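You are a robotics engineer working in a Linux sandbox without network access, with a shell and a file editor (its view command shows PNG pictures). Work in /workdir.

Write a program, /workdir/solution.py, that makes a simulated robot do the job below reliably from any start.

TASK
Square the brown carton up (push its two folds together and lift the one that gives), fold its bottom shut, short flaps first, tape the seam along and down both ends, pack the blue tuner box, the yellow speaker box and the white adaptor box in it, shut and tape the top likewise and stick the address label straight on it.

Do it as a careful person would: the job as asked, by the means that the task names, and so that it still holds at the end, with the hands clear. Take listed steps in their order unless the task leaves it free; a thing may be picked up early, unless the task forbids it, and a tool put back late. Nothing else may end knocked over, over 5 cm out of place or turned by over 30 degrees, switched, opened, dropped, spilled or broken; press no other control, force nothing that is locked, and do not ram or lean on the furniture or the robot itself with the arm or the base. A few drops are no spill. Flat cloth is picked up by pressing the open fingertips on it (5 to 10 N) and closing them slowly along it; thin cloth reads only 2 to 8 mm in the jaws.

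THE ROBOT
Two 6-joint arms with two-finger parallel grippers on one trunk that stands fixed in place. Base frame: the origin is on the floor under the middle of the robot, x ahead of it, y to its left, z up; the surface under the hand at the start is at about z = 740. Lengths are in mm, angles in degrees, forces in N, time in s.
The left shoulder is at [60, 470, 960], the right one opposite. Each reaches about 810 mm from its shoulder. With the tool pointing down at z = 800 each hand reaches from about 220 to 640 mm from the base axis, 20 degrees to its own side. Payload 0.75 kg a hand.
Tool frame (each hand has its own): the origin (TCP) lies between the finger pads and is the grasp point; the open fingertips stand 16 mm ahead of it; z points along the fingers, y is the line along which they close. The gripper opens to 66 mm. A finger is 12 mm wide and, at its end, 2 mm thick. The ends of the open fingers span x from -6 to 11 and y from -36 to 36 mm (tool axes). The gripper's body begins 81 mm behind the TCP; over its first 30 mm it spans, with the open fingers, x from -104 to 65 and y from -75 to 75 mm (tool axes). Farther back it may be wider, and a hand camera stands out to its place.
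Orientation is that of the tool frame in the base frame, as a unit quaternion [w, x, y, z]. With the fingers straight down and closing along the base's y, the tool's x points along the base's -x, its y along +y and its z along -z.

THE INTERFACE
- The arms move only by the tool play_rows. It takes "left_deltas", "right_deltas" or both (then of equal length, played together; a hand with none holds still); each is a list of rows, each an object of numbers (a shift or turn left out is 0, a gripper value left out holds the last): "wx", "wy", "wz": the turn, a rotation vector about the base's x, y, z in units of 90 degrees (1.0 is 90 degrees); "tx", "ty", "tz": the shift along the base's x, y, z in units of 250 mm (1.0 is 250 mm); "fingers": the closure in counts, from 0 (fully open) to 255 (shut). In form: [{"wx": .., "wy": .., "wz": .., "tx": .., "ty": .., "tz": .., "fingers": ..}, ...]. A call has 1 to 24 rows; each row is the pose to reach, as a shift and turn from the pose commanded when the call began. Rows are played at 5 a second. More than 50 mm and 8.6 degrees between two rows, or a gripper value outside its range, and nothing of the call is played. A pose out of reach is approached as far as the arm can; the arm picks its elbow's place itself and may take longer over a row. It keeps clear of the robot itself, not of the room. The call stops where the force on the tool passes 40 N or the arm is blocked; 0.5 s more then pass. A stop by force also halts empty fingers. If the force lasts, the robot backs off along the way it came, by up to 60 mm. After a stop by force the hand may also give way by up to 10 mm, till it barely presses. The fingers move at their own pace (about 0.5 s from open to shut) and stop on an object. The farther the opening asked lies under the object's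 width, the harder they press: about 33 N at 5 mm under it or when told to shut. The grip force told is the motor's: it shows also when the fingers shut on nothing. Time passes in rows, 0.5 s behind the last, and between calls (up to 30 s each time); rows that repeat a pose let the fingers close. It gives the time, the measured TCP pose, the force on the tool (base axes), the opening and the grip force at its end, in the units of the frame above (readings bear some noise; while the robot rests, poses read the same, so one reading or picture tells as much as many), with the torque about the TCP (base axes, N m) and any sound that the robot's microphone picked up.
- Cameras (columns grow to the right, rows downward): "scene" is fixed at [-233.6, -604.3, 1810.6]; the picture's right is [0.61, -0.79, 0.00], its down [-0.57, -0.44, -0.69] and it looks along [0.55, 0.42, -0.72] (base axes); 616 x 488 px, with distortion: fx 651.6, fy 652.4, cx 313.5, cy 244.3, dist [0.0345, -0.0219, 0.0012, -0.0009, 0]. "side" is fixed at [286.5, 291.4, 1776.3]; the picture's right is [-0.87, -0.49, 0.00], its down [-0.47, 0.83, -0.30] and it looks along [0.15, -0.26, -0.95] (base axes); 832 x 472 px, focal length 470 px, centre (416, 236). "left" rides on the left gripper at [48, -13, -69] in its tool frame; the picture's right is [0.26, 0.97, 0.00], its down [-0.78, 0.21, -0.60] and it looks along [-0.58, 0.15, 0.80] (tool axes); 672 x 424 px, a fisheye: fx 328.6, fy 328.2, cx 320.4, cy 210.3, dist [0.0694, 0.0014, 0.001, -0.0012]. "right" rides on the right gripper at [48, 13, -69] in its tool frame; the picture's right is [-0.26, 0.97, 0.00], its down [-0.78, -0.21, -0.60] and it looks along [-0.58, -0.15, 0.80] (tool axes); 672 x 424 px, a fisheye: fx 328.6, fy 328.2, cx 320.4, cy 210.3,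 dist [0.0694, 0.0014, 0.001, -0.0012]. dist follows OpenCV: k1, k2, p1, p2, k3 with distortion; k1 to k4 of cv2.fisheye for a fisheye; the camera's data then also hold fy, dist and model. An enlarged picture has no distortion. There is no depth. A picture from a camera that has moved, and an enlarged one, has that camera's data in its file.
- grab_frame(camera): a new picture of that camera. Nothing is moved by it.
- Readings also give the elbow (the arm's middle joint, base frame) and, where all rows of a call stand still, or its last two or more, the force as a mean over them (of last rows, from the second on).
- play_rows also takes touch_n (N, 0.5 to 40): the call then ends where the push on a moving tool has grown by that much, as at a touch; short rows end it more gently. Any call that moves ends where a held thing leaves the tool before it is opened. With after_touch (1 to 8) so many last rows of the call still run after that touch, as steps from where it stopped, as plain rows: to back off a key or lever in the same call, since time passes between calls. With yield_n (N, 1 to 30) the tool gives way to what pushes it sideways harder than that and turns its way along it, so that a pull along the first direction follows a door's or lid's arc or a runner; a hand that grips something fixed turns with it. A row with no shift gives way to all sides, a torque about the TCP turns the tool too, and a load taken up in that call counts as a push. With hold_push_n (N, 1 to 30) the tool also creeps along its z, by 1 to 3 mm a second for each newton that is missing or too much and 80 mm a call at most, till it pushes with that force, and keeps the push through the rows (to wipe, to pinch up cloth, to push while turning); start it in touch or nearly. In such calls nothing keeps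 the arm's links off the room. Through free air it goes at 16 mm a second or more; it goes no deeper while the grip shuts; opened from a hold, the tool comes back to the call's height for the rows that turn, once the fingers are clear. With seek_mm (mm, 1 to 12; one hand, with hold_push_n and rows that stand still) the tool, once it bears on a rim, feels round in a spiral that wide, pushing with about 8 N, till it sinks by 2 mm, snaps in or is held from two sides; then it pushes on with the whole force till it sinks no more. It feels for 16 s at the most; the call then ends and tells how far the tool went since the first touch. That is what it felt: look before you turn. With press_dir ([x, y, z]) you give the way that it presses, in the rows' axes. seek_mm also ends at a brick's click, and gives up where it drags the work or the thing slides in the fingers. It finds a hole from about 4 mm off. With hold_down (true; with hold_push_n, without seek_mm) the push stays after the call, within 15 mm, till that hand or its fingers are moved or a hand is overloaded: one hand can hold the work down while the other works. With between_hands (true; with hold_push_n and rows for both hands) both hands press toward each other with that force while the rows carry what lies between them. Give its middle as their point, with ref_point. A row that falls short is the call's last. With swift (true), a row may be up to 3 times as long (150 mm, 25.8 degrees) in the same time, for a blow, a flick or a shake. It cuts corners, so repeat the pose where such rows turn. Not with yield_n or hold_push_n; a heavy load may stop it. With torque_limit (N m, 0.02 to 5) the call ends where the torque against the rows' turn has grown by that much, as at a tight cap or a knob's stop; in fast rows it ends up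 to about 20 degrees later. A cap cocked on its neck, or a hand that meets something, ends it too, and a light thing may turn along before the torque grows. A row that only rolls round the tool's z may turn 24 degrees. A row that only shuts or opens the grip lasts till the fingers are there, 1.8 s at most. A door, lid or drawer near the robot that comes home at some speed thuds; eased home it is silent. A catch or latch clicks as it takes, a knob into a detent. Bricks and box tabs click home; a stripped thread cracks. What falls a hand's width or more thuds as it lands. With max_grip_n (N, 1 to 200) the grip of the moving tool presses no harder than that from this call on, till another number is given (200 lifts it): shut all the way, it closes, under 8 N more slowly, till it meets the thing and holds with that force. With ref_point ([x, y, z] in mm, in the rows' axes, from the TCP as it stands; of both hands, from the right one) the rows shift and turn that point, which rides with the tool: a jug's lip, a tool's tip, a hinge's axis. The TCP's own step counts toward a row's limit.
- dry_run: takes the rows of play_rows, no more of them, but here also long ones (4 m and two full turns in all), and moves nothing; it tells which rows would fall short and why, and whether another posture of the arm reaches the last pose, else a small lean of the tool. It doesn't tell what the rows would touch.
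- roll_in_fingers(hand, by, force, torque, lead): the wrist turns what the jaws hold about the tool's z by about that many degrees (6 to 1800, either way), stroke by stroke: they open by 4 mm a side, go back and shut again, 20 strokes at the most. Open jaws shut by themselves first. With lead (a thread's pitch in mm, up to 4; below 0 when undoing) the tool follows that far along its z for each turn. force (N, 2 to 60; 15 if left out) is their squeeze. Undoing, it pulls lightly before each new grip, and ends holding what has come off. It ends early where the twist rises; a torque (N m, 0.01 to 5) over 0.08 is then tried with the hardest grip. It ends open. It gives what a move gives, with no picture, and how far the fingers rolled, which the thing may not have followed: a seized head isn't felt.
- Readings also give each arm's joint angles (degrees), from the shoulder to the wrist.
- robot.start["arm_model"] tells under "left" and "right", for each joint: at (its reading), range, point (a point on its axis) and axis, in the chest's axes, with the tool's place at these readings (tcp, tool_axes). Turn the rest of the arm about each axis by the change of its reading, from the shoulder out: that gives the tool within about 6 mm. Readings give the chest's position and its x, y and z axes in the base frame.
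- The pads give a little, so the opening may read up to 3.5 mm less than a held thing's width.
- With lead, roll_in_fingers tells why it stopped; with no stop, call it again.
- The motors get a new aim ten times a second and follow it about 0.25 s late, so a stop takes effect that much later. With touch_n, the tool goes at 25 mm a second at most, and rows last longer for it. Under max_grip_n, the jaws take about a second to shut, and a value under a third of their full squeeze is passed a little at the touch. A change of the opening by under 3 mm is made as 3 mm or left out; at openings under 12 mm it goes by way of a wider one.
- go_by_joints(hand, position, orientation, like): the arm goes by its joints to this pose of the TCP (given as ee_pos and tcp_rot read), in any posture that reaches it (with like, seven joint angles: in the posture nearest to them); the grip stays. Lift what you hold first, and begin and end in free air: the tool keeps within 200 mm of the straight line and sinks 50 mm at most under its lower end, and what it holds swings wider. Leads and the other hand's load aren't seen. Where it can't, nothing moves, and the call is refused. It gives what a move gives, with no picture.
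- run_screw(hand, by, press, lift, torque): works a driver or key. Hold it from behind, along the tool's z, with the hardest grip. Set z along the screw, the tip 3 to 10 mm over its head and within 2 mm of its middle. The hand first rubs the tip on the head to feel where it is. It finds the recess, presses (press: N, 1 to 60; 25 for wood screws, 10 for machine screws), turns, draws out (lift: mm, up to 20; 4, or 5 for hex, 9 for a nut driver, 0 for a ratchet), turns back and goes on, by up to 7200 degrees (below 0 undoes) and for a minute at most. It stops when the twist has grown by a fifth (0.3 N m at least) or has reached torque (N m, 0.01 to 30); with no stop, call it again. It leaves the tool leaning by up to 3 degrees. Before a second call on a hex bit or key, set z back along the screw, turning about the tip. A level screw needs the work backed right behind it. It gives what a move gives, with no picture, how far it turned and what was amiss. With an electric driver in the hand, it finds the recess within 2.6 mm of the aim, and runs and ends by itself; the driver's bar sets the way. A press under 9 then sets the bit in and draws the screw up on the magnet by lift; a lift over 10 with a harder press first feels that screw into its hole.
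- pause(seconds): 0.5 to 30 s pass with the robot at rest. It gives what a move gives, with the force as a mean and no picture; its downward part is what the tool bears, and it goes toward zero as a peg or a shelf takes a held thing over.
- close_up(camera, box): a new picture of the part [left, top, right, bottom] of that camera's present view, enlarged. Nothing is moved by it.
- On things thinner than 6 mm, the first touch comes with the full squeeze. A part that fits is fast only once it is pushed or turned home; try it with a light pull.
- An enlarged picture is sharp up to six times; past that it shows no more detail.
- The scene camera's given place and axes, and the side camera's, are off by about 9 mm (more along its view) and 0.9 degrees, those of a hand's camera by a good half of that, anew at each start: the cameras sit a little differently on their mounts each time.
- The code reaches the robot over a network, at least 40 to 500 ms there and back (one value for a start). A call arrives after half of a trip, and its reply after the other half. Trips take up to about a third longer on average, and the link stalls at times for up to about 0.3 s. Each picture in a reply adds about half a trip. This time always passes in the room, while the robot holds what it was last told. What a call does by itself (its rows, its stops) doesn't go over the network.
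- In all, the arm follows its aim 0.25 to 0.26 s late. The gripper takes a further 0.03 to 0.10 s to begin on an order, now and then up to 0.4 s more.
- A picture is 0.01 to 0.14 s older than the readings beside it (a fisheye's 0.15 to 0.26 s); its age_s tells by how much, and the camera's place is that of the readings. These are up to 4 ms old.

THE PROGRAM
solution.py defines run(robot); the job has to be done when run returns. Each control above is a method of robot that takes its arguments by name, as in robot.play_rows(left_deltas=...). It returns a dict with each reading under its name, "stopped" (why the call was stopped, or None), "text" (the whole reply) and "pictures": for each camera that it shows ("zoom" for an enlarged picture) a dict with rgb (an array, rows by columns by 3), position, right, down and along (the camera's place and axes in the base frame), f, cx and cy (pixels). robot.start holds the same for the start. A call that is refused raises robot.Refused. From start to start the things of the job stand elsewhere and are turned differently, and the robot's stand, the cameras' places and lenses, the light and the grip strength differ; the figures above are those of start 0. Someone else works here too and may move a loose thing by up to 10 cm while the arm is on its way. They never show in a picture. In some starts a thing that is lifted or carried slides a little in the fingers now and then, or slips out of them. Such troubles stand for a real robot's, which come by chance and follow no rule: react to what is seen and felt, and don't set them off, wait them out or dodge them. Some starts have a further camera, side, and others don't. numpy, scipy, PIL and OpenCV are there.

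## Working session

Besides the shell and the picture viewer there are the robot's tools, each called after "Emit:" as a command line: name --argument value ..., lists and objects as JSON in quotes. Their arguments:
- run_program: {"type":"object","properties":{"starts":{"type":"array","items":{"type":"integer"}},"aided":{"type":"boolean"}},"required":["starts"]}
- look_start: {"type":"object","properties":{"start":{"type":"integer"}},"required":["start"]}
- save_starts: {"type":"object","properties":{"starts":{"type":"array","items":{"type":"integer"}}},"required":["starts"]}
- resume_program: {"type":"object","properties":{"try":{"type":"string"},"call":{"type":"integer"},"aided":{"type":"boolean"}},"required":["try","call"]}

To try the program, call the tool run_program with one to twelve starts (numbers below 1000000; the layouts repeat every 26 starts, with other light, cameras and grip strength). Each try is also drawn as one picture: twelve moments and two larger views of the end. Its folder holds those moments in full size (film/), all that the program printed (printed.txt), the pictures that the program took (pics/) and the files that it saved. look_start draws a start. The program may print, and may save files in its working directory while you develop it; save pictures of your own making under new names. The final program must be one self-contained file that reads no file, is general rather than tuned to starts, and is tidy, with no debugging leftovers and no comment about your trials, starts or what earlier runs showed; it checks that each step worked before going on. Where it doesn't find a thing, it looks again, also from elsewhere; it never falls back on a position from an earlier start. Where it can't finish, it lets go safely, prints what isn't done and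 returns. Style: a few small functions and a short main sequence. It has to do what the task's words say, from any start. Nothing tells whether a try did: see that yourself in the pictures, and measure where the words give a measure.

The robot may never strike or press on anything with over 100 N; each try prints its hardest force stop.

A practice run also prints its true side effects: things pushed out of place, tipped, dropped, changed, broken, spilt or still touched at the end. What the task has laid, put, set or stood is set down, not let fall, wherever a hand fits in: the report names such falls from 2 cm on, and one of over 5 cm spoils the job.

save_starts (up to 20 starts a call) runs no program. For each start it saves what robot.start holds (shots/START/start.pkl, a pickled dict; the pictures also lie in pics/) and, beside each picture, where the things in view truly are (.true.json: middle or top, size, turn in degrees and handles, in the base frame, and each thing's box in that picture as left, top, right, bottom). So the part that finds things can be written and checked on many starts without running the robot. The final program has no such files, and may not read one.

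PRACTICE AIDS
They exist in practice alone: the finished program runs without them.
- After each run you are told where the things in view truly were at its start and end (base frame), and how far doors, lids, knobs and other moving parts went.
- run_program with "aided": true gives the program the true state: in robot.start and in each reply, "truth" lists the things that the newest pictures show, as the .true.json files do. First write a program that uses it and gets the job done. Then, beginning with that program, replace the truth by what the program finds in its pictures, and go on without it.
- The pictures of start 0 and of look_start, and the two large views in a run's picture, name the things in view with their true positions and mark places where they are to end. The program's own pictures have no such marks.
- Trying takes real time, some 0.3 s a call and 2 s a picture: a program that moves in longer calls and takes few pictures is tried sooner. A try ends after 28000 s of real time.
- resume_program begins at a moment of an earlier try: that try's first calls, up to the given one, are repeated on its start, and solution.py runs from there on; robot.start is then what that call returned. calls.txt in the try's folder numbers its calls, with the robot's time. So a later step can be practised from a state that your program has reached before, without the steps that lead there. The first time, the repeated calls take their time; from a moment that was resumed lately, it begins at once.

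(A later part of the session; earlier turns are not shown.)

View /tmp/m.png

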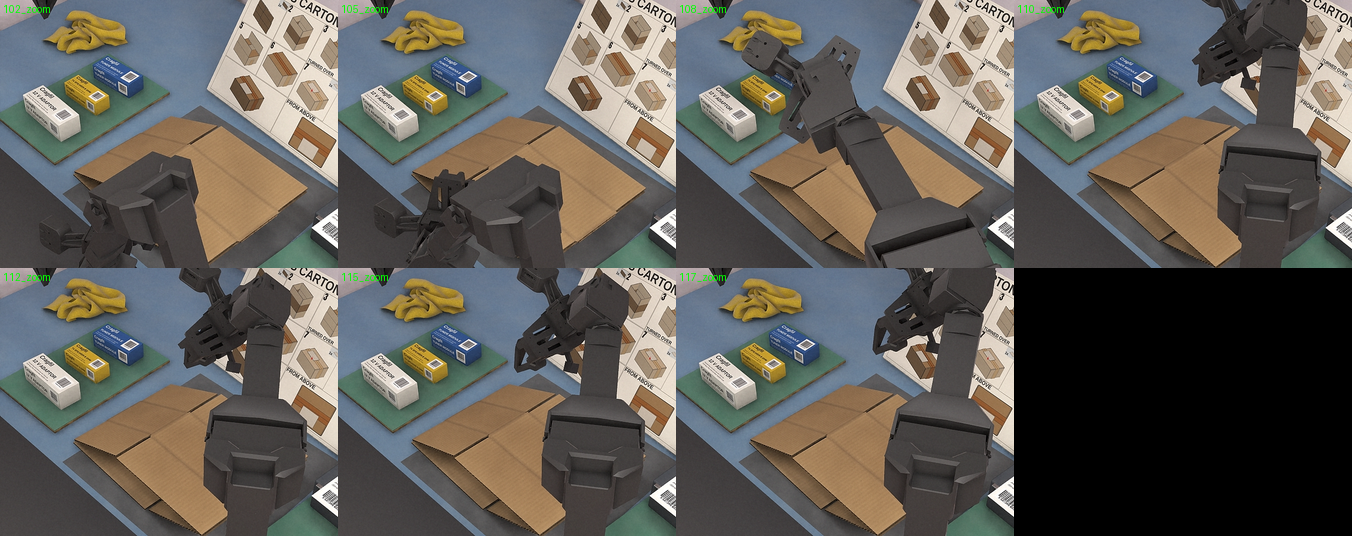

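```bash
cd /workdir; ls dev; ls
```

```text
arm.py
bot.py
cal1.py
core.py
dbg.py
design.py
e1.py
e10.py
e11.py
e2.py
e3.py
e4.py
e5.py
e6.py
e7.py
e8.py
e9.py
fake.py
fit1.py
fit2.py
kin.py
mk.sh
mont.py
pnp.py
pnp0.pkl
pnp1.pkl
pnp7.pkl
see.py
sh.sh
show.sh
steps.py
t1.py
v1.py
dev
pics
runs
shots
solution.py
start0
```

```bash
cd /workdir/dev; cat core.py arm.py bot.py
```

```text
import numpy as np
import cv2
from scipy.spatial.transform import Rotation as Rot

np.set_printoptions(precision=1, suppress=True, linewidth=200)
X, Y, Z = np.eye(3)

def unit(v):
    v = np.asarray(v, float)
    return v / np.linalg.norm(v)

def turn(axis, deg):
    return Rot.from_rotvec(unit(axis) * np.radians(deg)).as_matrix()

def pose(p, R=np.eye(3)):
    T = np.eye(4); T[:3, :3] = R; T[:3, 3] = p
    return T

def aim(z, y=None, x=None):
    z = unit(z)
    if y is None:
        y = np.cross(z, x)
    y = unit(np.asarray(y, float) - z * np.dot(y, z))
    return np.column_stack([np.cross(y, z), y, z])

def rotvec(R):
    return np.degrees(Rot.from_matrix(R).as_rotvec())

def blend(A, B, s):
    w = Rot.from_matrix(B[:3, :3] @ A[:3, :3].T).as_rotvec()
    return pose(A[:3, 3] + s * (B[:3, 3] - A[:3, 3]), Rot.from_rotvec(w * s).as_matrix() @ A[:3, :3])

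def gap(A, B):
    return np.linalg.norm(A[:3, 3] - B[:3, 3]), np.linalg.norm(rotvec(B[:3, :3] @ A[:3, :3].T))

def quat(R):
    x, y, z, w = Rot.from_matrix(R).as_quat()
    return [float(w), float(x), float(y), float(z)]

CAM = {'left': (np.array([48., -13, -69]), unit([-0.58, 0.15, 0.80])), 'right': (np.array([48., 13, -69]), unit([-0.58, -0.15, 0.80]))}

def project(pic, P):
    """Base-frame points -> pixels."""
    P = np.atleast_2d(P) - pic['position']
    c = P @ np.column_stack([pic['right'], pic['down'], pic['along']])
    d = pic.get('dist')
    if pic.get('model') == 'fisheye':
        r = np.hypot(c[:, 0], c[:, 1]); t = np.arctan2(r, c[:, 2]); t2 = np.minimum(t, 1.5) ** 2
        uv = c[:, :2] * (t * (1 + t2 * (d[0] + t2 * (d[1] + t2 * (d[2] + t2 * d[3])))) / np.maximum(r, 1e-9))[:, None]
    else:
        uv = c[:, :2] / np.maximum(c[:, 2:], 1e-3)
        if d is not None:
            x, y = uv.T; r2 = np.minimum(x * x + y * y, 1.0); k = 1 + r2 * (d[0] + r2 * (d[1] + r2 * d[4]))
            uv = np.column_stack([x * k + 2 * d[2] * x * y + d[3] * (r2 + 2 * x * x), y * k + d[2] * (r2 + 2 * y * y) + 2 * d[3] * x * y])
    return uv * [pic['f'], pic.get('fy', pic['f'])] + [pic['cx'], pic['cy']]

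def around(pic, p, mm):
    u, v = project(pic, p)[0]; r = mm * pic['f'] / np.linalg.norm(np.array(p) - pic['position'])
    h, w = pic['rgb'].shape[:2]
    return [max(0, u - r), max(0, v - r), min(w, u + r), min(h, v + r)]

def sample(img, uv):
    uv = np.asarray(uv, np.float32); flat = uv.reshape(-1, 2); n = len(flat)
    flat = np.pad(flat, ((0, -n % 1000), (0, 0))).reshape(-1, 1000, 2)
    out = cv2.remap(img, flat[..., 0], flat[..., 1], cv2.INTER_LINEAR)
    return out.reshape(-1, *img.shape[2:])[:n].reshape(*uv.shape[:-1], *img.shape[2:])

def put(T, P):
    return np.asarray(P, float) @ T[:3, :3].T + T[:3, 3]

def flat_view(pic, T, us, vs):
    """The picture as it lies on the x-y plane of frame T."""
    U, V = np.meshgrid(us, vs, indexing='ij')
    P = put(T, np.stack([U, V, 0 * U], -1).reshape(-1, 3))
    return sample(pic['rgb'], project(pic, P)).reshape(*U.shape, 3)
from core import *

SIDE = {'left': 1, 'right': -1}
LIMITS = np.array([[-175, 175], [-104, 70], [2, 178], [-175, 175], [-105, 126], [-175, 175]], float)
FLANGE = np.array([[0., 0, 1], [0, 1, 0], [-1, 0, 0]])

def rx(a): c, s = np.cos(np.radians(a)), np.sin(np.radians(a)); return np.array([[1, 0, 0], [0, c, -s], [0, s, c]])
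def ry(a): c, s = np.cos(np.radians(a)), np.sin(np.radians(a)); return np.array([[c, 0, s], [0, 1, 0], [-s, 0, c]])
def rz(a): c, s = np.cos(np.radians(a)), np.sin(np.radians(a)); return np.array([[c, -s, 0], [s, c, 0], [0, 0, 1]])

def links(h, q):
    """Shoulder, elbow, wrist, forearm axes and tool pose at these six joint angles."""
    m = -SIDE[h]
    shoulder = np.array([60., 470 * SIDE[h], 960])
    R = rz(m * q[0]) @ ry(q[1]); elbow = shoulder + R @ [59.6, 0, 300]
    F = R @ ry(q[2] - 90); wrist = elbow + F @ [300., 0, 0]
    R = F @ rx(m * q[3]) @ ry(q[4]) @ rx(m * q[5])
    return shoulder, elbow, wrist, F, pose(wrist + R @ [199.8, 0, 0], R @ FLANGE)

def fk(h, q):
    return links(h, q)[-1]

def ik(h, T, near):
    """The joint angles for a tool pose that lie nearest to `near`; None if it is out of reach."""
    m = -SIDE[h]
    w = T[:3, 3] - 199.8 * T[:3, 2] - [60., 470 * SIDE[h], 960]
    a, r, d = np.hypot(59.6, 300), np.hypot(w[0], w[1]), np.linalg.norm(w)
    if d > a + 299.9 or d < 20: return None
    lean = np.degrees(np.arctan2(59.6, 300))
    q0 = np.degrees(np.arctan2(w[1], w[0]))
    q1 = np.degrees(np.arctan2(r, w[2]) - np.arccos((a * a + d * d - 300 ** 2) / (2 * a * d))) - lean
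    q2 = np.degrees(np.arccos((d * d - a * a - 300 ** 2) / (600 * a))) + lean
    W = (rz(q0) @ ry(q1 + q2 - 90)).T @ T[:3, :3] @ FLANGE.T
    best = None
    for s in (1, -1):
        q = np.array([m * q0, q1, q2, m * np.degrees(np.arctan2(s * W[1, 0], -s * W[2, 0])),
                      s * np.degrees(np.arccos(np.clip(W[0, 0], -1, 1))), m * np.degrees(np.arctan2(s * W[0, 1], s * W[0, 2]))])
        q[[3, 5]] += 360 * np.round((np.asarray(near)[[3, 5]] - q[[3, 5]]) / 360)
        if best is None or np.abs(q - near).sum() < np.abs(best - near).sum(): best = q
    return best

def six(r, h):
    return np.delete(np.array(r[h + '_joint angles'], float), 2)

def jacobian(h, q):
    """Tool shift (mm) and turn (degrees) per degree of each joint."""
    T = fk(h, q); cols = []
    for d in np.eye(6) * 0.01:
        U = fk(h, q + d)
        cols.append(np.r_[U[:3, 3] - T[:3, 3], rotvec(U[:3, :3] @ T[:3, :3].T)] / 0.01)
    return np.array(cols).T

def torques(r, h):
    J = jacobian(h, six(r, h))
    return J[:3].T @ r[h + '_force'] * (0.18 / np.pi) + J[3:].T @ r[h + '_ft_torque']

def inside(q):
    return q is not None and (q > LIMITS[:, 0]).all() and (q < LIMITS[:, 1]).all()

def follow(h, q, poses, step=12):
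    """Joint angles along straight lines through these poses; None if a limit is met."""
    out = []
    for T in poses:
        A = fk(h, q); d, a = gap(A, T); n = int(max(d / 40, a / step)) + 1
        for i in range(n):
            q = ik(h, blend(A, T, (i + 1) / n), q)
            if not inside(q): return None
            out.append(q)
    return out

def posture(h, poses, near):
    """The posture at the first pose from which all the others can be followed, nearest to `near`."""
    best = None
    for seed in ([0, 0, 0, 0, 60, 0], [0, 0, 0, 0, -60, 0], [0, 0, 0, 90, 60, 0], [0, 0, 0, -90, 60, 0], [0, 0, 0, 90, -60, 0], [0, 0, 0, -90, -60, 0]):
        q = ik(h, poses[0], np.array(seed, float))
        if q is None: return None
        q[[3, 5]] = (q[[3, 5]] + 180) % 360 - 180
        if inside(q) and follow(h, q, poses[1:]) is not None and (best is None or np.abs(q - near).sum() < np.abs(best - near).sum()): best = q
    return best
from see import *

STICK = np.array([0.12, 0.85, 0.35, 0.12, 0.13, 0.13])

def sag(h, q):
    """How far the arm's own weight turns each joint off its command."""
    shoulder, elbow, wrist, F, T = links(h, q)
    out = rz(-SIDE[h] * q[0])[:, 0]; hand = T[:3, 3] - wrist
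    bend = F @ rx(-SIDE[h] * q[3])[:, 1]
    down = np.cross(hand, -Z)
    return np.array([0, (2.0 * (elbow - shoulder) + 1.0 * (wrist - shoulder) + 1.0 * (T[:3, 3] - shoulder)) @ out,
                     (1.6 * (wrist - elbow) + 0.4 * (T[:3, 3] - elbow)) @ out,
                     -SIDE[h] * 2.3 * down @ F[:, 0], 0.85 * down @ bend, 0]) / 1000

class Bot:
    def __init__(self, robot):
        self.robot, self.last = robot, robot.start
        self.q = {h: six(self.last, h) for h in SIDE}
        self.bias = {h: np.zeros(16) for h in SIDE}
        self.mount = {h: np.linalg.inv(fk(h, self.q[h])) @ cam_pose(robot.start['pictures'][h]) for h in SIDE if h in robot.start['pictures']}
        self.drag = {h: np.zeros(6) for h in SIDE}
        self.cmd = {h: self.command(h, self.q[h], self.drag[h]) for h in SIDE}
        self.log = open('log.txt', 'w'); self.calls = 0; self.truth = {t['name']: t for t in robot.start.get('truth', [])}

    def say(self, *a):
        print(*a, file=self.log, flush=True)

    def command(self, h, q, drag):
        return fk(h, q - self.error(h, q) - sag(h, q) + STICK * drag)

    def error(self, h, q, bias=None):
        """True joint angles less the read ones."""
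        x = self.bias[h] if bias is None else bias
        return x[:6] + np.r_[0, x[12:16] * sag(h, q)[1:5], 0]

    def joints(self, h):
        q = six(self.last, h)
        return q + self.error(h, q)

    def look(self, h):
        """A picture from this hand, with the camera's true place and a mask of what the robot doesn't hide."""
        view = placed(self.shot(h), self.at(h) @ self.mount[h] @ nudge(self.bias[h][6:12]))
        other = 'left' if h == 'right' else 'right'; rough = not self.bias[h].any()
        hidden = paint(view, np.concatenate([fingers(self.at(h), self.last[h + '_finger_gap'], 6 if rough else 2),
                                             arm_blocks(other, self.joints(other), self.last[other + '_finger_gap'], 25 if rough else 5)]))
        hidden[[0, 1, -2, -1]] = hidden[:, [0, 1, -2, -1]] = 1
        smooth = cv2.GaussianBlur(view['rgb'].astype(np.float32), (0, 0), 0.7)
        return dict(view, smooth=smooth, chroma=chroma(smooth), clear=(1 - hidden).astype(np.float32), hand=h, read=six(self.last, h))

    def at(self, h):
        return fk(h, self.joints(h))

    def want(self, h):
        return fk(h, self.q[h])

    def report(self, hands):
        r = self.last
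        for h in hands:
            A, W = self.at(h), self.want(h)
            self.say('  #%d t=%.0f' % (self.calls, r['time']), h[0], A[:3, 3].round(), 'err', A[:3, 3] - W[:3, 3], rotvec(A[:3, :3] @ W[:3, :3].T), 'F', np.round(r[h + '_force']), 'gap', r[h + '_finger_gap'], 'q', self.joints(h).round(), (r['stopped'] or '')[:90], [l for l in r['text'].split('\n') if 'sound' in l or 'hear' in l] or '')

    def play(self, paths, fingers={}, free=False, **kw):
        """paths: hand -> joint angles, row by row."""
        n = len(next(iter(paths.values())))
        for i in range(0, n, 24):
            args, plan = {}, {}
            for h, path in paths.items():
                q, drag, C, rows, plan[h] = self.q[h], self.drag[h], self.cmd[h], [], []
                prev = C
                for nxt in path[i:i + 24]:
                    drag = np.clip(drag + (nxt - q) / 0.15, -1, 1); q = nxt
                    T = self.command(h, q, drag)
                    d, a = gap(prev, T)
                    prev = T = blend(prev, T, min(1, 49.5 / max(d, 1), 8.5 / max(a, 1)))
                    row = dict(zip(('tx', 'ty', 'tz', 'wx', 'wy', 'wz'), map(float, np.r_[(T[:3, 3] - C[:3, 3]) / 250, rotvec(T[:3, :3] @ C[:3, :3].T) / 90])))
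                    if fingers.get(h) is not None: row['fingers'] = int(fingers[h])
                    rows.append(row); plan[h].append((q, drag, T))
                args[h + '_deltas'] = rows
            self.last = self.robot.play_rows(**args, **kw); self.calls += 1
            for h in paths:
                self.q[h], self.drag[h], self.cmd[h] = plan[h][-1]
            self.report(paths)
            if self.last['stopped']:
                for h in paths:
                    self.q[h] = self.joints(h); self.cmd[h] = fk(h, six(self.last, h))
                return False
        if free:
            for h in paths:
                A, W, C = fk(h, six(self.last, h)), fk(h, self.q[h] - self.error(h, self.q[h])), self.cmd[h]
                self.cmd[h] = pose(C[:3, 3] + free * (A[:3, 3] - W[:3, 3]), turn(rotvec(A[:3, :3] @ W[:3, :3].T) + 1e-9, free * gap(A, W)[1]) @ C[:3, :3])
        return True

    def move(self, left=None, right=None, mm=36, deg=6.5, lf=None, rf=None, **kw):
        """Each goal is a pose (straight line) or six joint angles (line in joint space), or a list of such."""
        goals = {h: (g if isinstance(g, list) else [g]) for h, g in (('left', left), ('right', right)) if g is not None}
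        paths = {h: [self.q[h]] for h in goals}
        for k in range(max(map(len, goals.values()))):
            nxt = {h: g[min(k, len(g) - 1)] for h, g in goals.items()}
            def leg(h, n):
                q, g = paths[h][-1], nxt[h]
                if g.ndim == 1: return [q + (g - q) * (i + 1) / n for i in range(n)]
                A, out = fk(h, q), []
                for i in range(n):
                    q = ik(h, blend(A, g, (i + 1) / n), q)
                    if q is None or (q < LIMITS[:, 0]).any() or (q > LIMITS[:, 1]).any(): raise ValueError('%s out of reach %s %s' % (h, g[:3, 3], q))
                    out.append(q)
                return out
            n = 1
            for h in goals:
                Ts = [fk(h, q) for q in [paths[h][-1]] + leg(h, 8)]
                n = max(n, *(int(np.ceil(8 * max(d / mm, a / deg))) for d, a in map(gap, Ts, Ts[1:])))
            for h in goals: paths[h] += leg(h, n)
        return self.play({h: p[1:] for h, p in paths.items()}, {'left': lf, 'right': rf}, **kw)

    def shot(self, cam, box=None):
        r = self.robot.grab_frame(camera=cam) if box is None else self.robot.close_up(camera=cam, box=[int(b) for b in box])
        self.calls += 1
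        self.truth = {t['name']: t for t in r.get('truth', [])}
        return next(iter(r['pictures'].values()))
```

```bash
cd /workdir/dev; cat see.py steps.py dbg.py e11.py fake.py mk.sh sh.sh
```

```text
from arm import *
from scipy.optimize import least_squares

TABLE = 740.0
CUBE = np.array([[x, y, z] for x in (-1, 1) for y in (-1, 1) for z in (-1, 1)], float)
EDGES = [(i, i | b) for i in range(8) for b in (1, 2, 4) if not i & b]
FLAP = 86.5

def block(centre, size, R=np.eye(3)):
    return (CUBE * np.asarray(size) / 2) @ R.T + centre

def carton(wall=90.0, bottom=(0, 0, 0, 0), top=(0, 0, 0, 0)):
    """Corners of the twelve panels. x runs from bottom to top, y along the seam, z from front to back wall.
    Flap angles are given front, left, back, right."""
    lean = 170 * np.array([0, -np.cos(np.radians(wall)), np.sin(np.radians(wall))])
    ring = [np.array([0, -120., -85]), np.array([0, 120., -85])]
    ring += [ring[1] + lean, ring[0] + lean]
    out = []
    for i in range(4):
        a, b = ring[i], ring[(i + 1) % 4]
        along = unit(b - a); inward = np.cross(X, along)
        mid, width, half = (a + b) / 2 - 2 * inward, np.linalg.norm(b - a), (50.7, 46.7)[i % 2]
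        out.append(block(mid, [2 * half, width, 4], np.column_stack([X, along, inward])))
        for end, angle in ((-1, bottom[i]), (1, top[i])):
            d = end * X * np.cos(np.radians(angle)) + inward * np.sin(np.radians(angle))
            out.append(block(mid + end * half * X + d * FLAP / 2, [FLAP, width - 6, 4], np.column_stack([d, along, np.cross(d, along)])))
    return np.array(out)

def cam_pose(pic):
    u, _, v = np.linalg.svd(np.column_stack([pic['right'], pic['down'], pic['along']]))
    return pose(pic['position'], u @ v)

def placed(pic, T):
    return dict(pic, position=T[:3, 3], right=T[:3, 0], down=T[:3, 1], along=T[:3, 2])

def nudge(x):
    return pose(x[:3], Rot.from_rotvec(np.radians(x[3:6])).as_matrix())

def chroma(rgb):
    l = np.log(rgb.astype(np.float32) + 8)
    return np.stack([l[..., 0] - l[..., 1], l[..., 1] - l[..., 2]], -1)

def paint(pic, solids, scale=1):
    """Mask of these blocks in the picture."""
    mask = np.zeros(np.multiply(pic['rgb'].shape[:2], scale), np.uint8)
    s = np.linspace(0, 1, 7)[:-1, None]
    for c in solids:
        for face in ((0, 1, 3, 2), (4, 5, 7, 6), (0, 1, 5, 4), (2, 3, 7, 6), (0, 2, 6, 4), (1, 3, 7, 5)):
            P = np.vstack([c[a] + (c[b] - c[a]) * s for a, b in zip(face, face[1:] + face[:1])])
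            cv2.fillPoly(mask, [np.round(np.clip((project(pic, P) + 0.5) * scale - 0.5, -3e4, 3e4) * 8).astype(np.int32)], 1, shift=3)
    return mask

def outline(pic, solids, step=8):
    """Points on the blocks' common outline: weights over their corners, pixels and outward normals."""
    corners = solids.reshape(-1, 3); rows = []
    for k in range(len(solids)):
        for i, j in EDGES:
            i, j = 8 * k + i, 8 * k + j; n = int(np.linalg.norm(corners[i] - corners[j]) / step)
            rows += [(i, j, (m + 0.5) / n) for m in range(n)]
    i, j, s = map(np.array, zip(*rows))
    W = np.zeros((len(s), len(corners))); W[np.arange(len(s)), i] = 1 - s; W[np.arange(len(s)), j] = s
    P = W @ corners; p = project(pic, P)
    t = project(pic, P + 0.01 * (corners[j] - corners[i])) - p
    n = np.c_[-t[:, 1], t[:, 0]] / (np.linalg.norm(t, axis=1)[:, None] + 1e-9)
    mask = paint(pic, solids, 3).astype(np.float32)
    inside = lambda d: sample(mask, (p + d * n + 0.5) * 3 - 0.5)
    n *= np.where(inside(2) > inside(-2), -1, 1)[:, None]
    keep = (inside(0.7) < 0.3) & (inside(3) < 0.1) & (inside(-1.5) > 0.9)
    return W[keep], p[keep], n[keep]

def fingers(T, gap=66.0, margin=0.0):
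    """The two fingers as blocks."""
    out = []
    for s in (1, -1):
        y = gap / 2
        c = [[x, s * b, z] for xs, z, ys in (((-30, 27), -50, (y + 4, y + 25)), ((-6, 8), 17, (y, y + 3))) for x in xs for b in ys]
        c = np.array(c, float); c += margin * np.sign(c - np.repeat([c[:4].mean(0), c[4:].mean(0)], 4, 0)) + margin * np.outer([0] * 4 + [1] * 4, Z)
        out.append(put(T, c))
    return np.array(out)


def hand_blocks(T, gap=66.0, margin=0.0):
    parts = [((0, 0, -85), (44, 152, 30)), ((0, 0, -120), (50, 44, 40)), ((-82, 0, -118), (56, 44, 54)), ((-40, 0, -125), (40, 30, 24)),
             ((44, 0, -76), (42, 46, 20)), ((0, 0, -185), (62, 76, 90))]
    return np.concatenate([fingers(T, gap, margin), [put(T, block(c, np.add(s, 2 * margin))) for c, s in parts]])

def arm_blocks(h, q, gap=66.0, margin=0.0):
    shoulder, elbow, wrist, F, T = links(h, q)
    upper = rz(-SIDE[h] * q[0]) @ ry(q[1])
    return np.concatenate([hand_blocks(T, gap, margin), [block((elbow + wrist) / 2, np.add([340, 80, 80], 2 * margin), F),
                           block(shoulder + upper @ [25, 0, 150], np.add([100, 90, 360], 2 * margin), upper)]])

def likeness(view, colour, spread=(0.12, 0.2)):
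    return np.exp(-(((view['chroma'] - colour) / spread) ** 2).sum(-1)).astype(np.float32)

def main_colour(view, mask, colour, spread=(0.12, 0.2)):
    """The commonest colour near the expected one within the mask."""
    c = view['chroma'][(mask > 0) & (view['clear'] > 0)]
    for k in (1.3, 0.8, 0.5):
        near = c[(np.abs(c - colour) < k * np.array(spread)).all(1)]
        if len(near) < 30: break
        colour = np.median(near, 0)
    return colour

def edge_hits(view, solids, like, reach, step=8):
    """Where the blocks' outline really lies: corner weights, pixels and normals of the edges found within reach."""
    W, p, n = outline(view, solids, step)
    s = np.arange(-reach - 3, reach + 3.01, 0.5); uv = p[:, None] + n[:, None] * s[:, None]
    a, clear, rgb = sample(like, uv), sample(view['clear'], uv), sample(view['smooth'], uv)
    r = np.linalg.norm(rgb[:, 8:-4] - rgb[:, 4:-8], axis=-1) * np.clip(a[:, :-12] - a[:, 12:], 0, 1) * clear[:, :-12] * clear[:, 12:]
    k = r.argmax(1); good = (r.max(1) > 6) & (k > 0) & (k < r.shape[1] - 1)
    i, k = np.nonzero(good)[0], k[good]
    fine = (r[i, k - 1] - r[i, k + 1]) / (2 * (r[i, k - 1] - 2 * r[i, k] + r[i, k + 1]) - 1e-9)
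    return W[i], p[i] + n[i] * (s[6:-6][k] + 0.5 * fine)[:, None], n[i], int((sample(view['clear'], p) > 0.99).sum())

def misses(view, solids, hits):
    W, target, normal, _ = hits
    return ((project(view, W @ solids.reshape(-1, 3)) - target) * normal).sum(1)

def fit(views, likes, model, sigma, reaches, step=8, start=None):
    """Adjusts x, from zero and within about sigma, till the outlines of model(x) = [(view, blocks), ...] lie on the edges seen.
    Gives x and, for each view, the share of the outline that was found."""
    x = np.zeros(len(sigma)) if start is None else start
    for reach in reaches:
        hits = [edge_hits(v, s, like, reach, step) for (v, s), like in zip(model(x), likes)]
        scale = max(0.7, reach / 5)
        def cost(x):
            r = np.concatenate([misses(v, s, h) for (v, s), h in zip(model(x), hits)]) / scale
            return np.r_[np.sign(r) * np.sqrt(np.log1p(r * r)) * 0.5, x / sigma]
        x = least_squares(cost, x, x_scale=sigma, max_nfev=12).x
    return x, [(np.abs(misses(v, s, h)) < 1.5).sum() / max(h[3], 20) for (v, s), h in zip(model(x), hits)]

def search(view, like, frame, size, span, turns, cell=3.0):
    """The best place for a rectangle of this colour on the frame's x-y plane, and the share of it that matches."""
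    half = np.hypot(*size) / 2 + span; us = np.arange(-half, half, cell)
    U, V = np.meshgrid(us, us, indexing='ij'); best = (-np.inf, None)
    for a in turns:
        F = frame @ pose([0, 0, 0], rz(a))
        uv = project(view, put(F, np.stack([U, V, 0 * U], -1).reshape(-1, 3)))
        score = ((sample(like, uv) - 0.4) * sample(view['clear'], uv)).reshape(U.shape)
        r = cv2.boxFilter(score, -1, (round(size[1] / cell) | 1, round(size[0] / cell) | 1), borderType=cv2.BORDER_CONSTANT)
        r[np.hypot(U, V) > span] = -1
        i, j = np.unravel_index(r.argmax(), r.shape)
        if r[i, j] > best[0]: best = (r[i, j], F @ pose([us[i], us[j], 0]))
    return best[1], best[0] / 0.6
from bot import *

BROWN = np.array([0.22, 0.38])
PARK = np.array([0, -20, 105, 0, 80, 0.])
SURVEY = np.array([[19, -32, 123, 27, 80, -6], [94, -26, 145, -70, 57, -26], [74, -7, 128, -27, 32, 87],
                   [45, 7, 95, 16, 66, 8], [1, 42, 77, 73, 98, 67], [-1, 3, 143, 85, 66, -20]], float)
BIAS = np.r_[1.5, 1.5, 1.5, 3, 3, 3, 4, 4, 4, 0.4, 0.4, 0.4, 0.7, 0.7, 0.7, 0.7]
FLAT_TOP = pose([0, -85, -77])

def level(p, yaw=0.0):
    return pose(p, rz(yaw))

def yaw_of(T):
    return np.degrees(np.arctan2(T[1, 0], T[0, 0]))

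def solve_bias(b, views):
    """Both arms' joint offsets and camera mounts, and the flat carton's place, from several views of it."""
    flat = carton(2.0); likes, cams = [], []
    area = level([430, -20, TABLE + 12])
    for v in views:
        colour = main_colour(v, paint(v, [put(area, block([0, 0, 0], [240, 380, 1]))]), BROWN)
        likes.append(likeness(v, colour))
    spots = [search(v, like, area, (272, 410), 200, np.arange(-24, 25, 3), 5.0)[0] for v, like in zip(views, likes)]
    area = level(np.median([s[:3, 3] for s in spots], 0), np.median([yaw_of(s) for s in spots]))
    C = area @ np.linalg.inv(FLAT_TOP); hits = []
    for v, like in zip(views, likes):
        T = area @ np.linalg.inv(search(v, like, area, (272, 410), 70, np.arange(-8, 9, 2))[0]) @ cam_pose(v)
        x, _ = fit([v], [like], lambda x: [(placed(v, T @ nudge(x)), put(C, flat))], np.array([30, 30, 30, 4, 4, 4.]), (18, 12, 7, 4))
        hits.append(edge_hits(placed(v, T @ nudge(x)), put(C, flat), like, 3))
    def model(x):
        bias = {'left': x[:16], 'right': x[16:32]}; solids = put(C @ level([x[32], x[33], 0], x[34]), flat)
        return [(placed(v, fk(v['hand'], v['read'] + b.error(v['hand'], v['read'], bias[v['hand']])) @ b.mount[v['hand']] @ nudge(bias[v['hand']][6:12])), solids) for v in views]
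    sigma = np.r_[BIAS, BIAS, 30, 30, 5]
    x = least_squares(lambda x: np.concatenate([misses(v, s, h) / 3 for (v, s), h in zip(model(x), hits)] + [x / sigma]), np.zeros(35), x_scale=sigma, loss='soft_l1', max_nfev=12).x
    x, found = fit(views, likes, model, sigma, (6, 3), start=x)
    return {'left': x[:16], 'right': x[16:32]}, C @ level([x[32], x[33], 0], x[34]), found

def calibrate(b):
    views = []
    for q in SURVEY:
        b.move(left=q, right=q, free=0.7)
        b.move(left=q, right=q)
        views += [b.look(h) for h in SIDE]
    bias, C, found = solve_bias(b, views)
    b.say('found', np.round(found, 2), 'C', C[:3, 3], yaw_of(C), '\n', bias)
    for h in SIDE:
        b.bias[h] = bias[h]; b.q[h] = b.q[h] + b.error(h, b.q[h])
    return C, views

def truth_line(b):
    t = b.truth; s = []
    c = t.get('brown carton')
    if c: s.append('C %s yaw %s tilt %s' % (c['centre'], c['yaw'], c['tilt']))
    for n, v in t.items():
        if 'now' in v: s.append("%s=%.1f" % (''.join(w[0] for w in n.split()[2:]), v['now']))
    b.say("   TRUTH", ' '.join(s))

def peek(b, cam='scene', p=None, mm=260):
    pic = b.robot.start['pictures'].get(cam)
    if p is None: b.shot(cam)
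    else: b.shot(cam, around(pic, p, mm))
    truth_line(b)

def tool(tip, z, y=None, x=None, ahead=17):
    R = aim(z, y, x)
    return pose(np.asarray(tip, float) - ahead * R[:, 2], R)

import pickle, os, traceback
def keep(b, name, **extra):
    """State for resume_program."""
    b.say('KEEP', name, 'call', b.calls)
    pickle.dump(({k: getattr(b, k) for k in ('q', 'drag', 'cmd', 'bias', 'mount', 'calls', 'truth')}, extra, {k: v for k, v in b.last.items() if k != 'pictures'}), open(name + '.pkl', 'wb'))

def restore(b, path):
    state, extra, b.last = pickle.load(open(path, 'rb'))
    for k, v in state.items(): setattr(b, k, v)
    return extra

def slim(v):
    return {k: x for k, x in v.items() if k not in ('smooth', 'chroma', 'clear')}

SCENE = {}
def cams(run='009_start7'):
    import json
    for c in ('scene', 'side'):
        d = json.load(open(f'/workdir/runs/{run}/pics/000_{c}.json'))
        d = {k: (np.array(v) if isinstance(v, list) else v) for k, v in d.items()}
        d['rgb'] = cv2.imread(f'/workdir/runs/{run}/pics/000_{c}.png'); SCENE[c] = d

def peek(b, cam='scene', p=None, mm=260):
    if p is None: b.shot(cam)
    else: b.shot(cam, around(SCENE.get(cam) or b.robot.start['pictures'][cam], p, mm))
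    truth_line(b)
cosd = lambda a: np.cos(np.radians(a))
sind = lambda a: np.sin(np.radians(a))
def gunline(b, h='right'):
    g = b.truth.get('red tape gun'); T = b.at(h)
    if g: b.say('   GUN', g['centre'], 'yaw', g['yaw'], 'tilt', g['tilt'], g['size'], 'in tool: centre', put(np.linalg.inv(T), g['centre']), 'handle', put(np.linalg.inv(T), g['handles'][0]))
    b.say('   OTHER', [t for n, t in b.truth.items() if 'tape' in n and 'gun' not in n])
def gun_at(K, p, beta, go=-X):
    back = go * cosd(beta) + Z * sind(beta); z = np.cross(Z, go); x = -back
    return pose(p, np.column_stack([x, np.cross(z, x), z])) @ np.linalg.inv(K)
def droop(d, c):
    return pose(c, np.column_stack([[-cosd(d), 0, sind(d)], Y, [-sind(d), 0, -cosd(d)]])) @ pose([142.5, -51.5, 1])
NAMES = ('front', 'left', 'back', 'right')
def true_carton(b, guess=None):
    """C, wall, bottom, top from the truth; angles not in view keep their last values."""
    t = b.truth; s = b.__dict__.setdefault('ts', dict(wall=2.0, bottom=[0] * 4, top=[0] * 4))
    for n in ('left', 'right', 'back'):
        w = t.get('brown carton %s wall' % n)
        if w: s['wall'] = w['now'] if n != 'back' else 180 - w['now']
    seen = ''
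    for e in ('bottom', 'top'):
        for i, n in enumerate(NAMES):
            f = t.get('brown carton %s %s flap' % (n, e))
            if f: s[e][i] = f['now']
            seen += ' %s%.0f' % ('' if i else e[0] + ':', f['now']) if f else ' %s-' % ('' if i else e[0] + ':')
    M = carton(s['wall'], s['bottom'], s['top']).mean(1); A, B = [], []
    for i, n in enumerate(NAMES):
        for k, name in enumerate(('brown carton %s wall' % n if i else 'brown carton', 'brown carton %s bottom flap' % n, 'brown carton %s top flap' % n)):
            if name in t: A.append(M[3 * i + k]); B.append(t[name]['centre'])
    if len(A) < 4: b.say('   TRUE too few', seen); return None, s
    A, B = np.array(A), np.array(B); R = Rot.align_vectors(B - B.mean(0), A - A.mean(0))[0].as_matrix()
    C = pose(B.mean(0) - R @ A.mean(0), R)
    b.say('   TRUE mid', put(C, M[::3].mean(0)).round(), 'x', (100 * R[:, 0]).round(), 'y', (100 * R[:, 1]).round(), 'wall %.1f' % s['wall'], seen, 'res %.1f' % np.abs(put(C, A) - B).max())
    return C, s

def watch(b, p=(420, 0, 860), mm=260, cam='scene'):
    b.shot(cam, around(SCENE.get(cam) or b.robot.start['pictures'][cam], p, mm))
    return true_carton(b)

def panel(i, wall=90.0, end=-1, angle=0.0):
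    """Frame of a flap in the carton's frame: origin mid-hinge, x out along the flap, z toward its inner face."""
    lean = 170 * np.array([0, -np.cos(np.radians(wall)), np.sin(np.radians(wall))])
    ring = [np.array([0, -120., -85]), np.array([0, 120., -85])]; ring += [ring[1] + lean, ring[0] + lean]
    a, c = ring[i], ring[(i + 1) % 4]; inward = np.cross(X, unit(c - a))
    d = end * X * cosd(angle) + inward * sind(angle); n = inward * cosd(angle) - end * X * sind(angle)
    return pose((a + c) / 2 - 2 * inward + end * (50.7, 46.7)[i % 2] * X, np.column_stack([d, np.cross(n, d), n]))
def show_ik(h, poses, q=None):
    q = np.array([0, 0, 0, 0, 60, 0.]) if q is None else q
    for T in poses:
        n = ik(h, T, q); print('  ik', T[:3, 3].round(), (100 * T[:3, 2]).round(), n if n is None else n.round())
        q = q if n is None else n
def run(robot):
    b = Bot(robot); restore(b, '/workdir/runs/014_start7/half.pkl'); cams()
    C, s = true_carton(b); R = C[:3, :3]; V = lambda *v: R @ np.array(v, float)
    F = C @ panel(2, s['wall']); 
    z = V(cosd(35) * cosd(12), sind(35) * cosd(12), -sind(12))
    T = lambda d: tool(put(F, [86.5 - 28, 0, 0]) + V(0, 70, 0) - d * z, z, y=-Z)
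    K = np.linalg.inv(T(0)) @ C
    def held(a, lift, dx):
        pivot = put(C, [137, 0, -89]); M = pose(pivot + [dx, 0, lift]) @ pose([0, 0, 0], turn(R[:, 1], a)) @ pose(-pivot)
        return M @ T(0)
    b.move(left=pose([380, 330, 1000], aim(-Z, Y)), right=pose([330, -280, 1020], b.want('right')[:3, :3]), rf=120, free=1)
    b.move(right=posture('right', [pose([0, 0, 80]) @ T(70), T(70), T(0), held(0, 40, 0), held(45, 50, -100), held(90, 30, -220)], b.q['right']), free=1)
    b.move(right=T(70), free=1)
    b.move(right=T(0), mm=15); watch(b)
    b.move(right=[T(0)] * 3, rf=255)
    b.move(right=held(0, 40, 0), mm=12); watch(b)
    b.move(right=[held(20, 50, -30), held(45, 50, -100)], mm=20); watch(b)
    b.move(right=[held(70, 40, -170), held(90, 30, -220)], mm=20); watch(b)
    b.move(right=held(90, 0, -220), mm=8); watch(b)
    b.move(right=[held(90, 0, -220)] * 3, rf=120); watch(b)
    U = held(90, 0, -220)
    b.move(right=pose(U[:3, 3] - 60 * U[:3, 2], U[:3, :3]), mm=15); watch(b)
    keep(b, 'stand')
"""Offline check of solution.py: follows the rows exactly, no physics. usage: fake.py [state.pkl]"""
import sys, os, pickle, importlib.util, numpy as np
os.makedirs('/tmp/fake', exist_ok=True); os.chdir('/tmp/fake')
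spec = importlib.util.spec_from_file_location('sol', '/workdir/solution.py'); S = importlib.util.module_from_spec(spec); spec.loader.exec_module(S)
start = pickle.load(open('/workdir/shots/7/start.pkl', 'rb'))
class Fake:
    class Refused(Exception): pass
    def __init__(s): s.start = start
    def grab_frame(s, camera): return {'pictures': {camera: start['pictures'].get(camera, start['pictures']['scene'])}}
    def close_up(s, camera, box): return s.grab_frame(camera)
    def pause(s, seconds): return s.bot.last
fake = Fake()
from scipy.spatial import cKDTree
def cloud(blocks):
    t = np.linspace(0, 1, 8); w = np.array([[(a if i & 4 else 1 - a) * (b if i & 2 else 1 - b) * (c if i & 1 else 1 - c) for i in range(8)] for a in t for b in t for c in t if {a, b, c} & {0, 1}])
    return (w @ blocks).reshape(-1, 3)
def dist(P, c, size, yaw):
    d = np.abs((P - c) @ S.rz(yaw)) - np.array(size) / 2
    return (np.linalg.norm(np.maximum(d, 0), axis=1) + np.minimum(d.max(1), 0)).min()
OBST = {'blue': ([547, 318, 768], [120, 50, 40], -86), 'yellow': ([452, 317, 766], [110, 42, 36], -89), 'white': ([352, 316, 772], [140, 54, 48], -92),
        'oboard': ([442, 317, 744], [220, 340, 8], -89), 'feeder': ([539, -356, 786], [118, 120, 75], -95)}
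def play(self, paths, fingers={}, free=False, **kw):
    fake.bot = self; self.calls += 1; last = dict(self.last); msg = ''
    for h, path in paths.items():
        self.q[h] = q = path[-1]
        last[h + '_joint angles'] = np.insert(q - self.error(h, q), 2, 0)
        if fingers.get(h) is not None: last[h + '_finger_gap'] = 66 * (1 - fingers[h] / 255)
        P = np.concatenate([cloud(S.hand_blocks(S.fk(h, p), last[h + '_finger_gap'])) for p in path])
        low = min(S.hand_blocks(S.fk(h, p), last[h + '_finger_gap'])[2:, :, 2].min() for p in path)
        near = min((dist(P, *o), n) for n, o in OBST.items())
        msg += ' %s q %s low %.0f tip %.0f %s %.0f' % (h[0], q.round(), low - 740, P[:, 2].min() - 740, near[1], near[0])
    if len(paths):
        A, B = (cloud(S.arm_blocks(h, self.q[h])) for h in S.SIDE)
        msg += ' | %.0f' % cKDTree(A).query(B)[0].min()
    last['stopped'] = None; self.last = last
    self.say('  #%d n=%d' % (self.calls, len(path)) + msg)
    return True
S.Bot.play = play
S.Bot.say = lambda self, *a: print(*a)
S.peek = lambda *a, **k: None
S.keep = lambda *a, **k: None
S.run(fake)
#!/bin/bash
# usage: mk.sh exp.py  -> concatenates the library files and the experiment into solution.py
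cd /workdir/dev; cat "$@" | grep -v '^from \(core\|kin\|bot\|arm\|see\|steps\) import' > ../solution.py
#!/bin/bash
# short log + montage of the last N pictures of the last run
cd /workdir; r=$(ls -t runs | head -1); echo $r
sed 's/ q \[[^]]*\]//; s/  */ /g; s/\[ /[/g; s/\. / /g; s/\.\]/]/g' runs/$r/log.txt | grep -v "${3:-NOTHING}" | cut -c1-${4:-130} | tail -${2:-60}; tail -4 runs/$r/printed.txt
[ "${1:-8}" -gt 0 ] && python3 dev/mont.py ${r} $(ls runs/$r/pics | grep png | tail -${1:-8} | sed 's/.png//') -c 4 -s ${S:-0.55}
```

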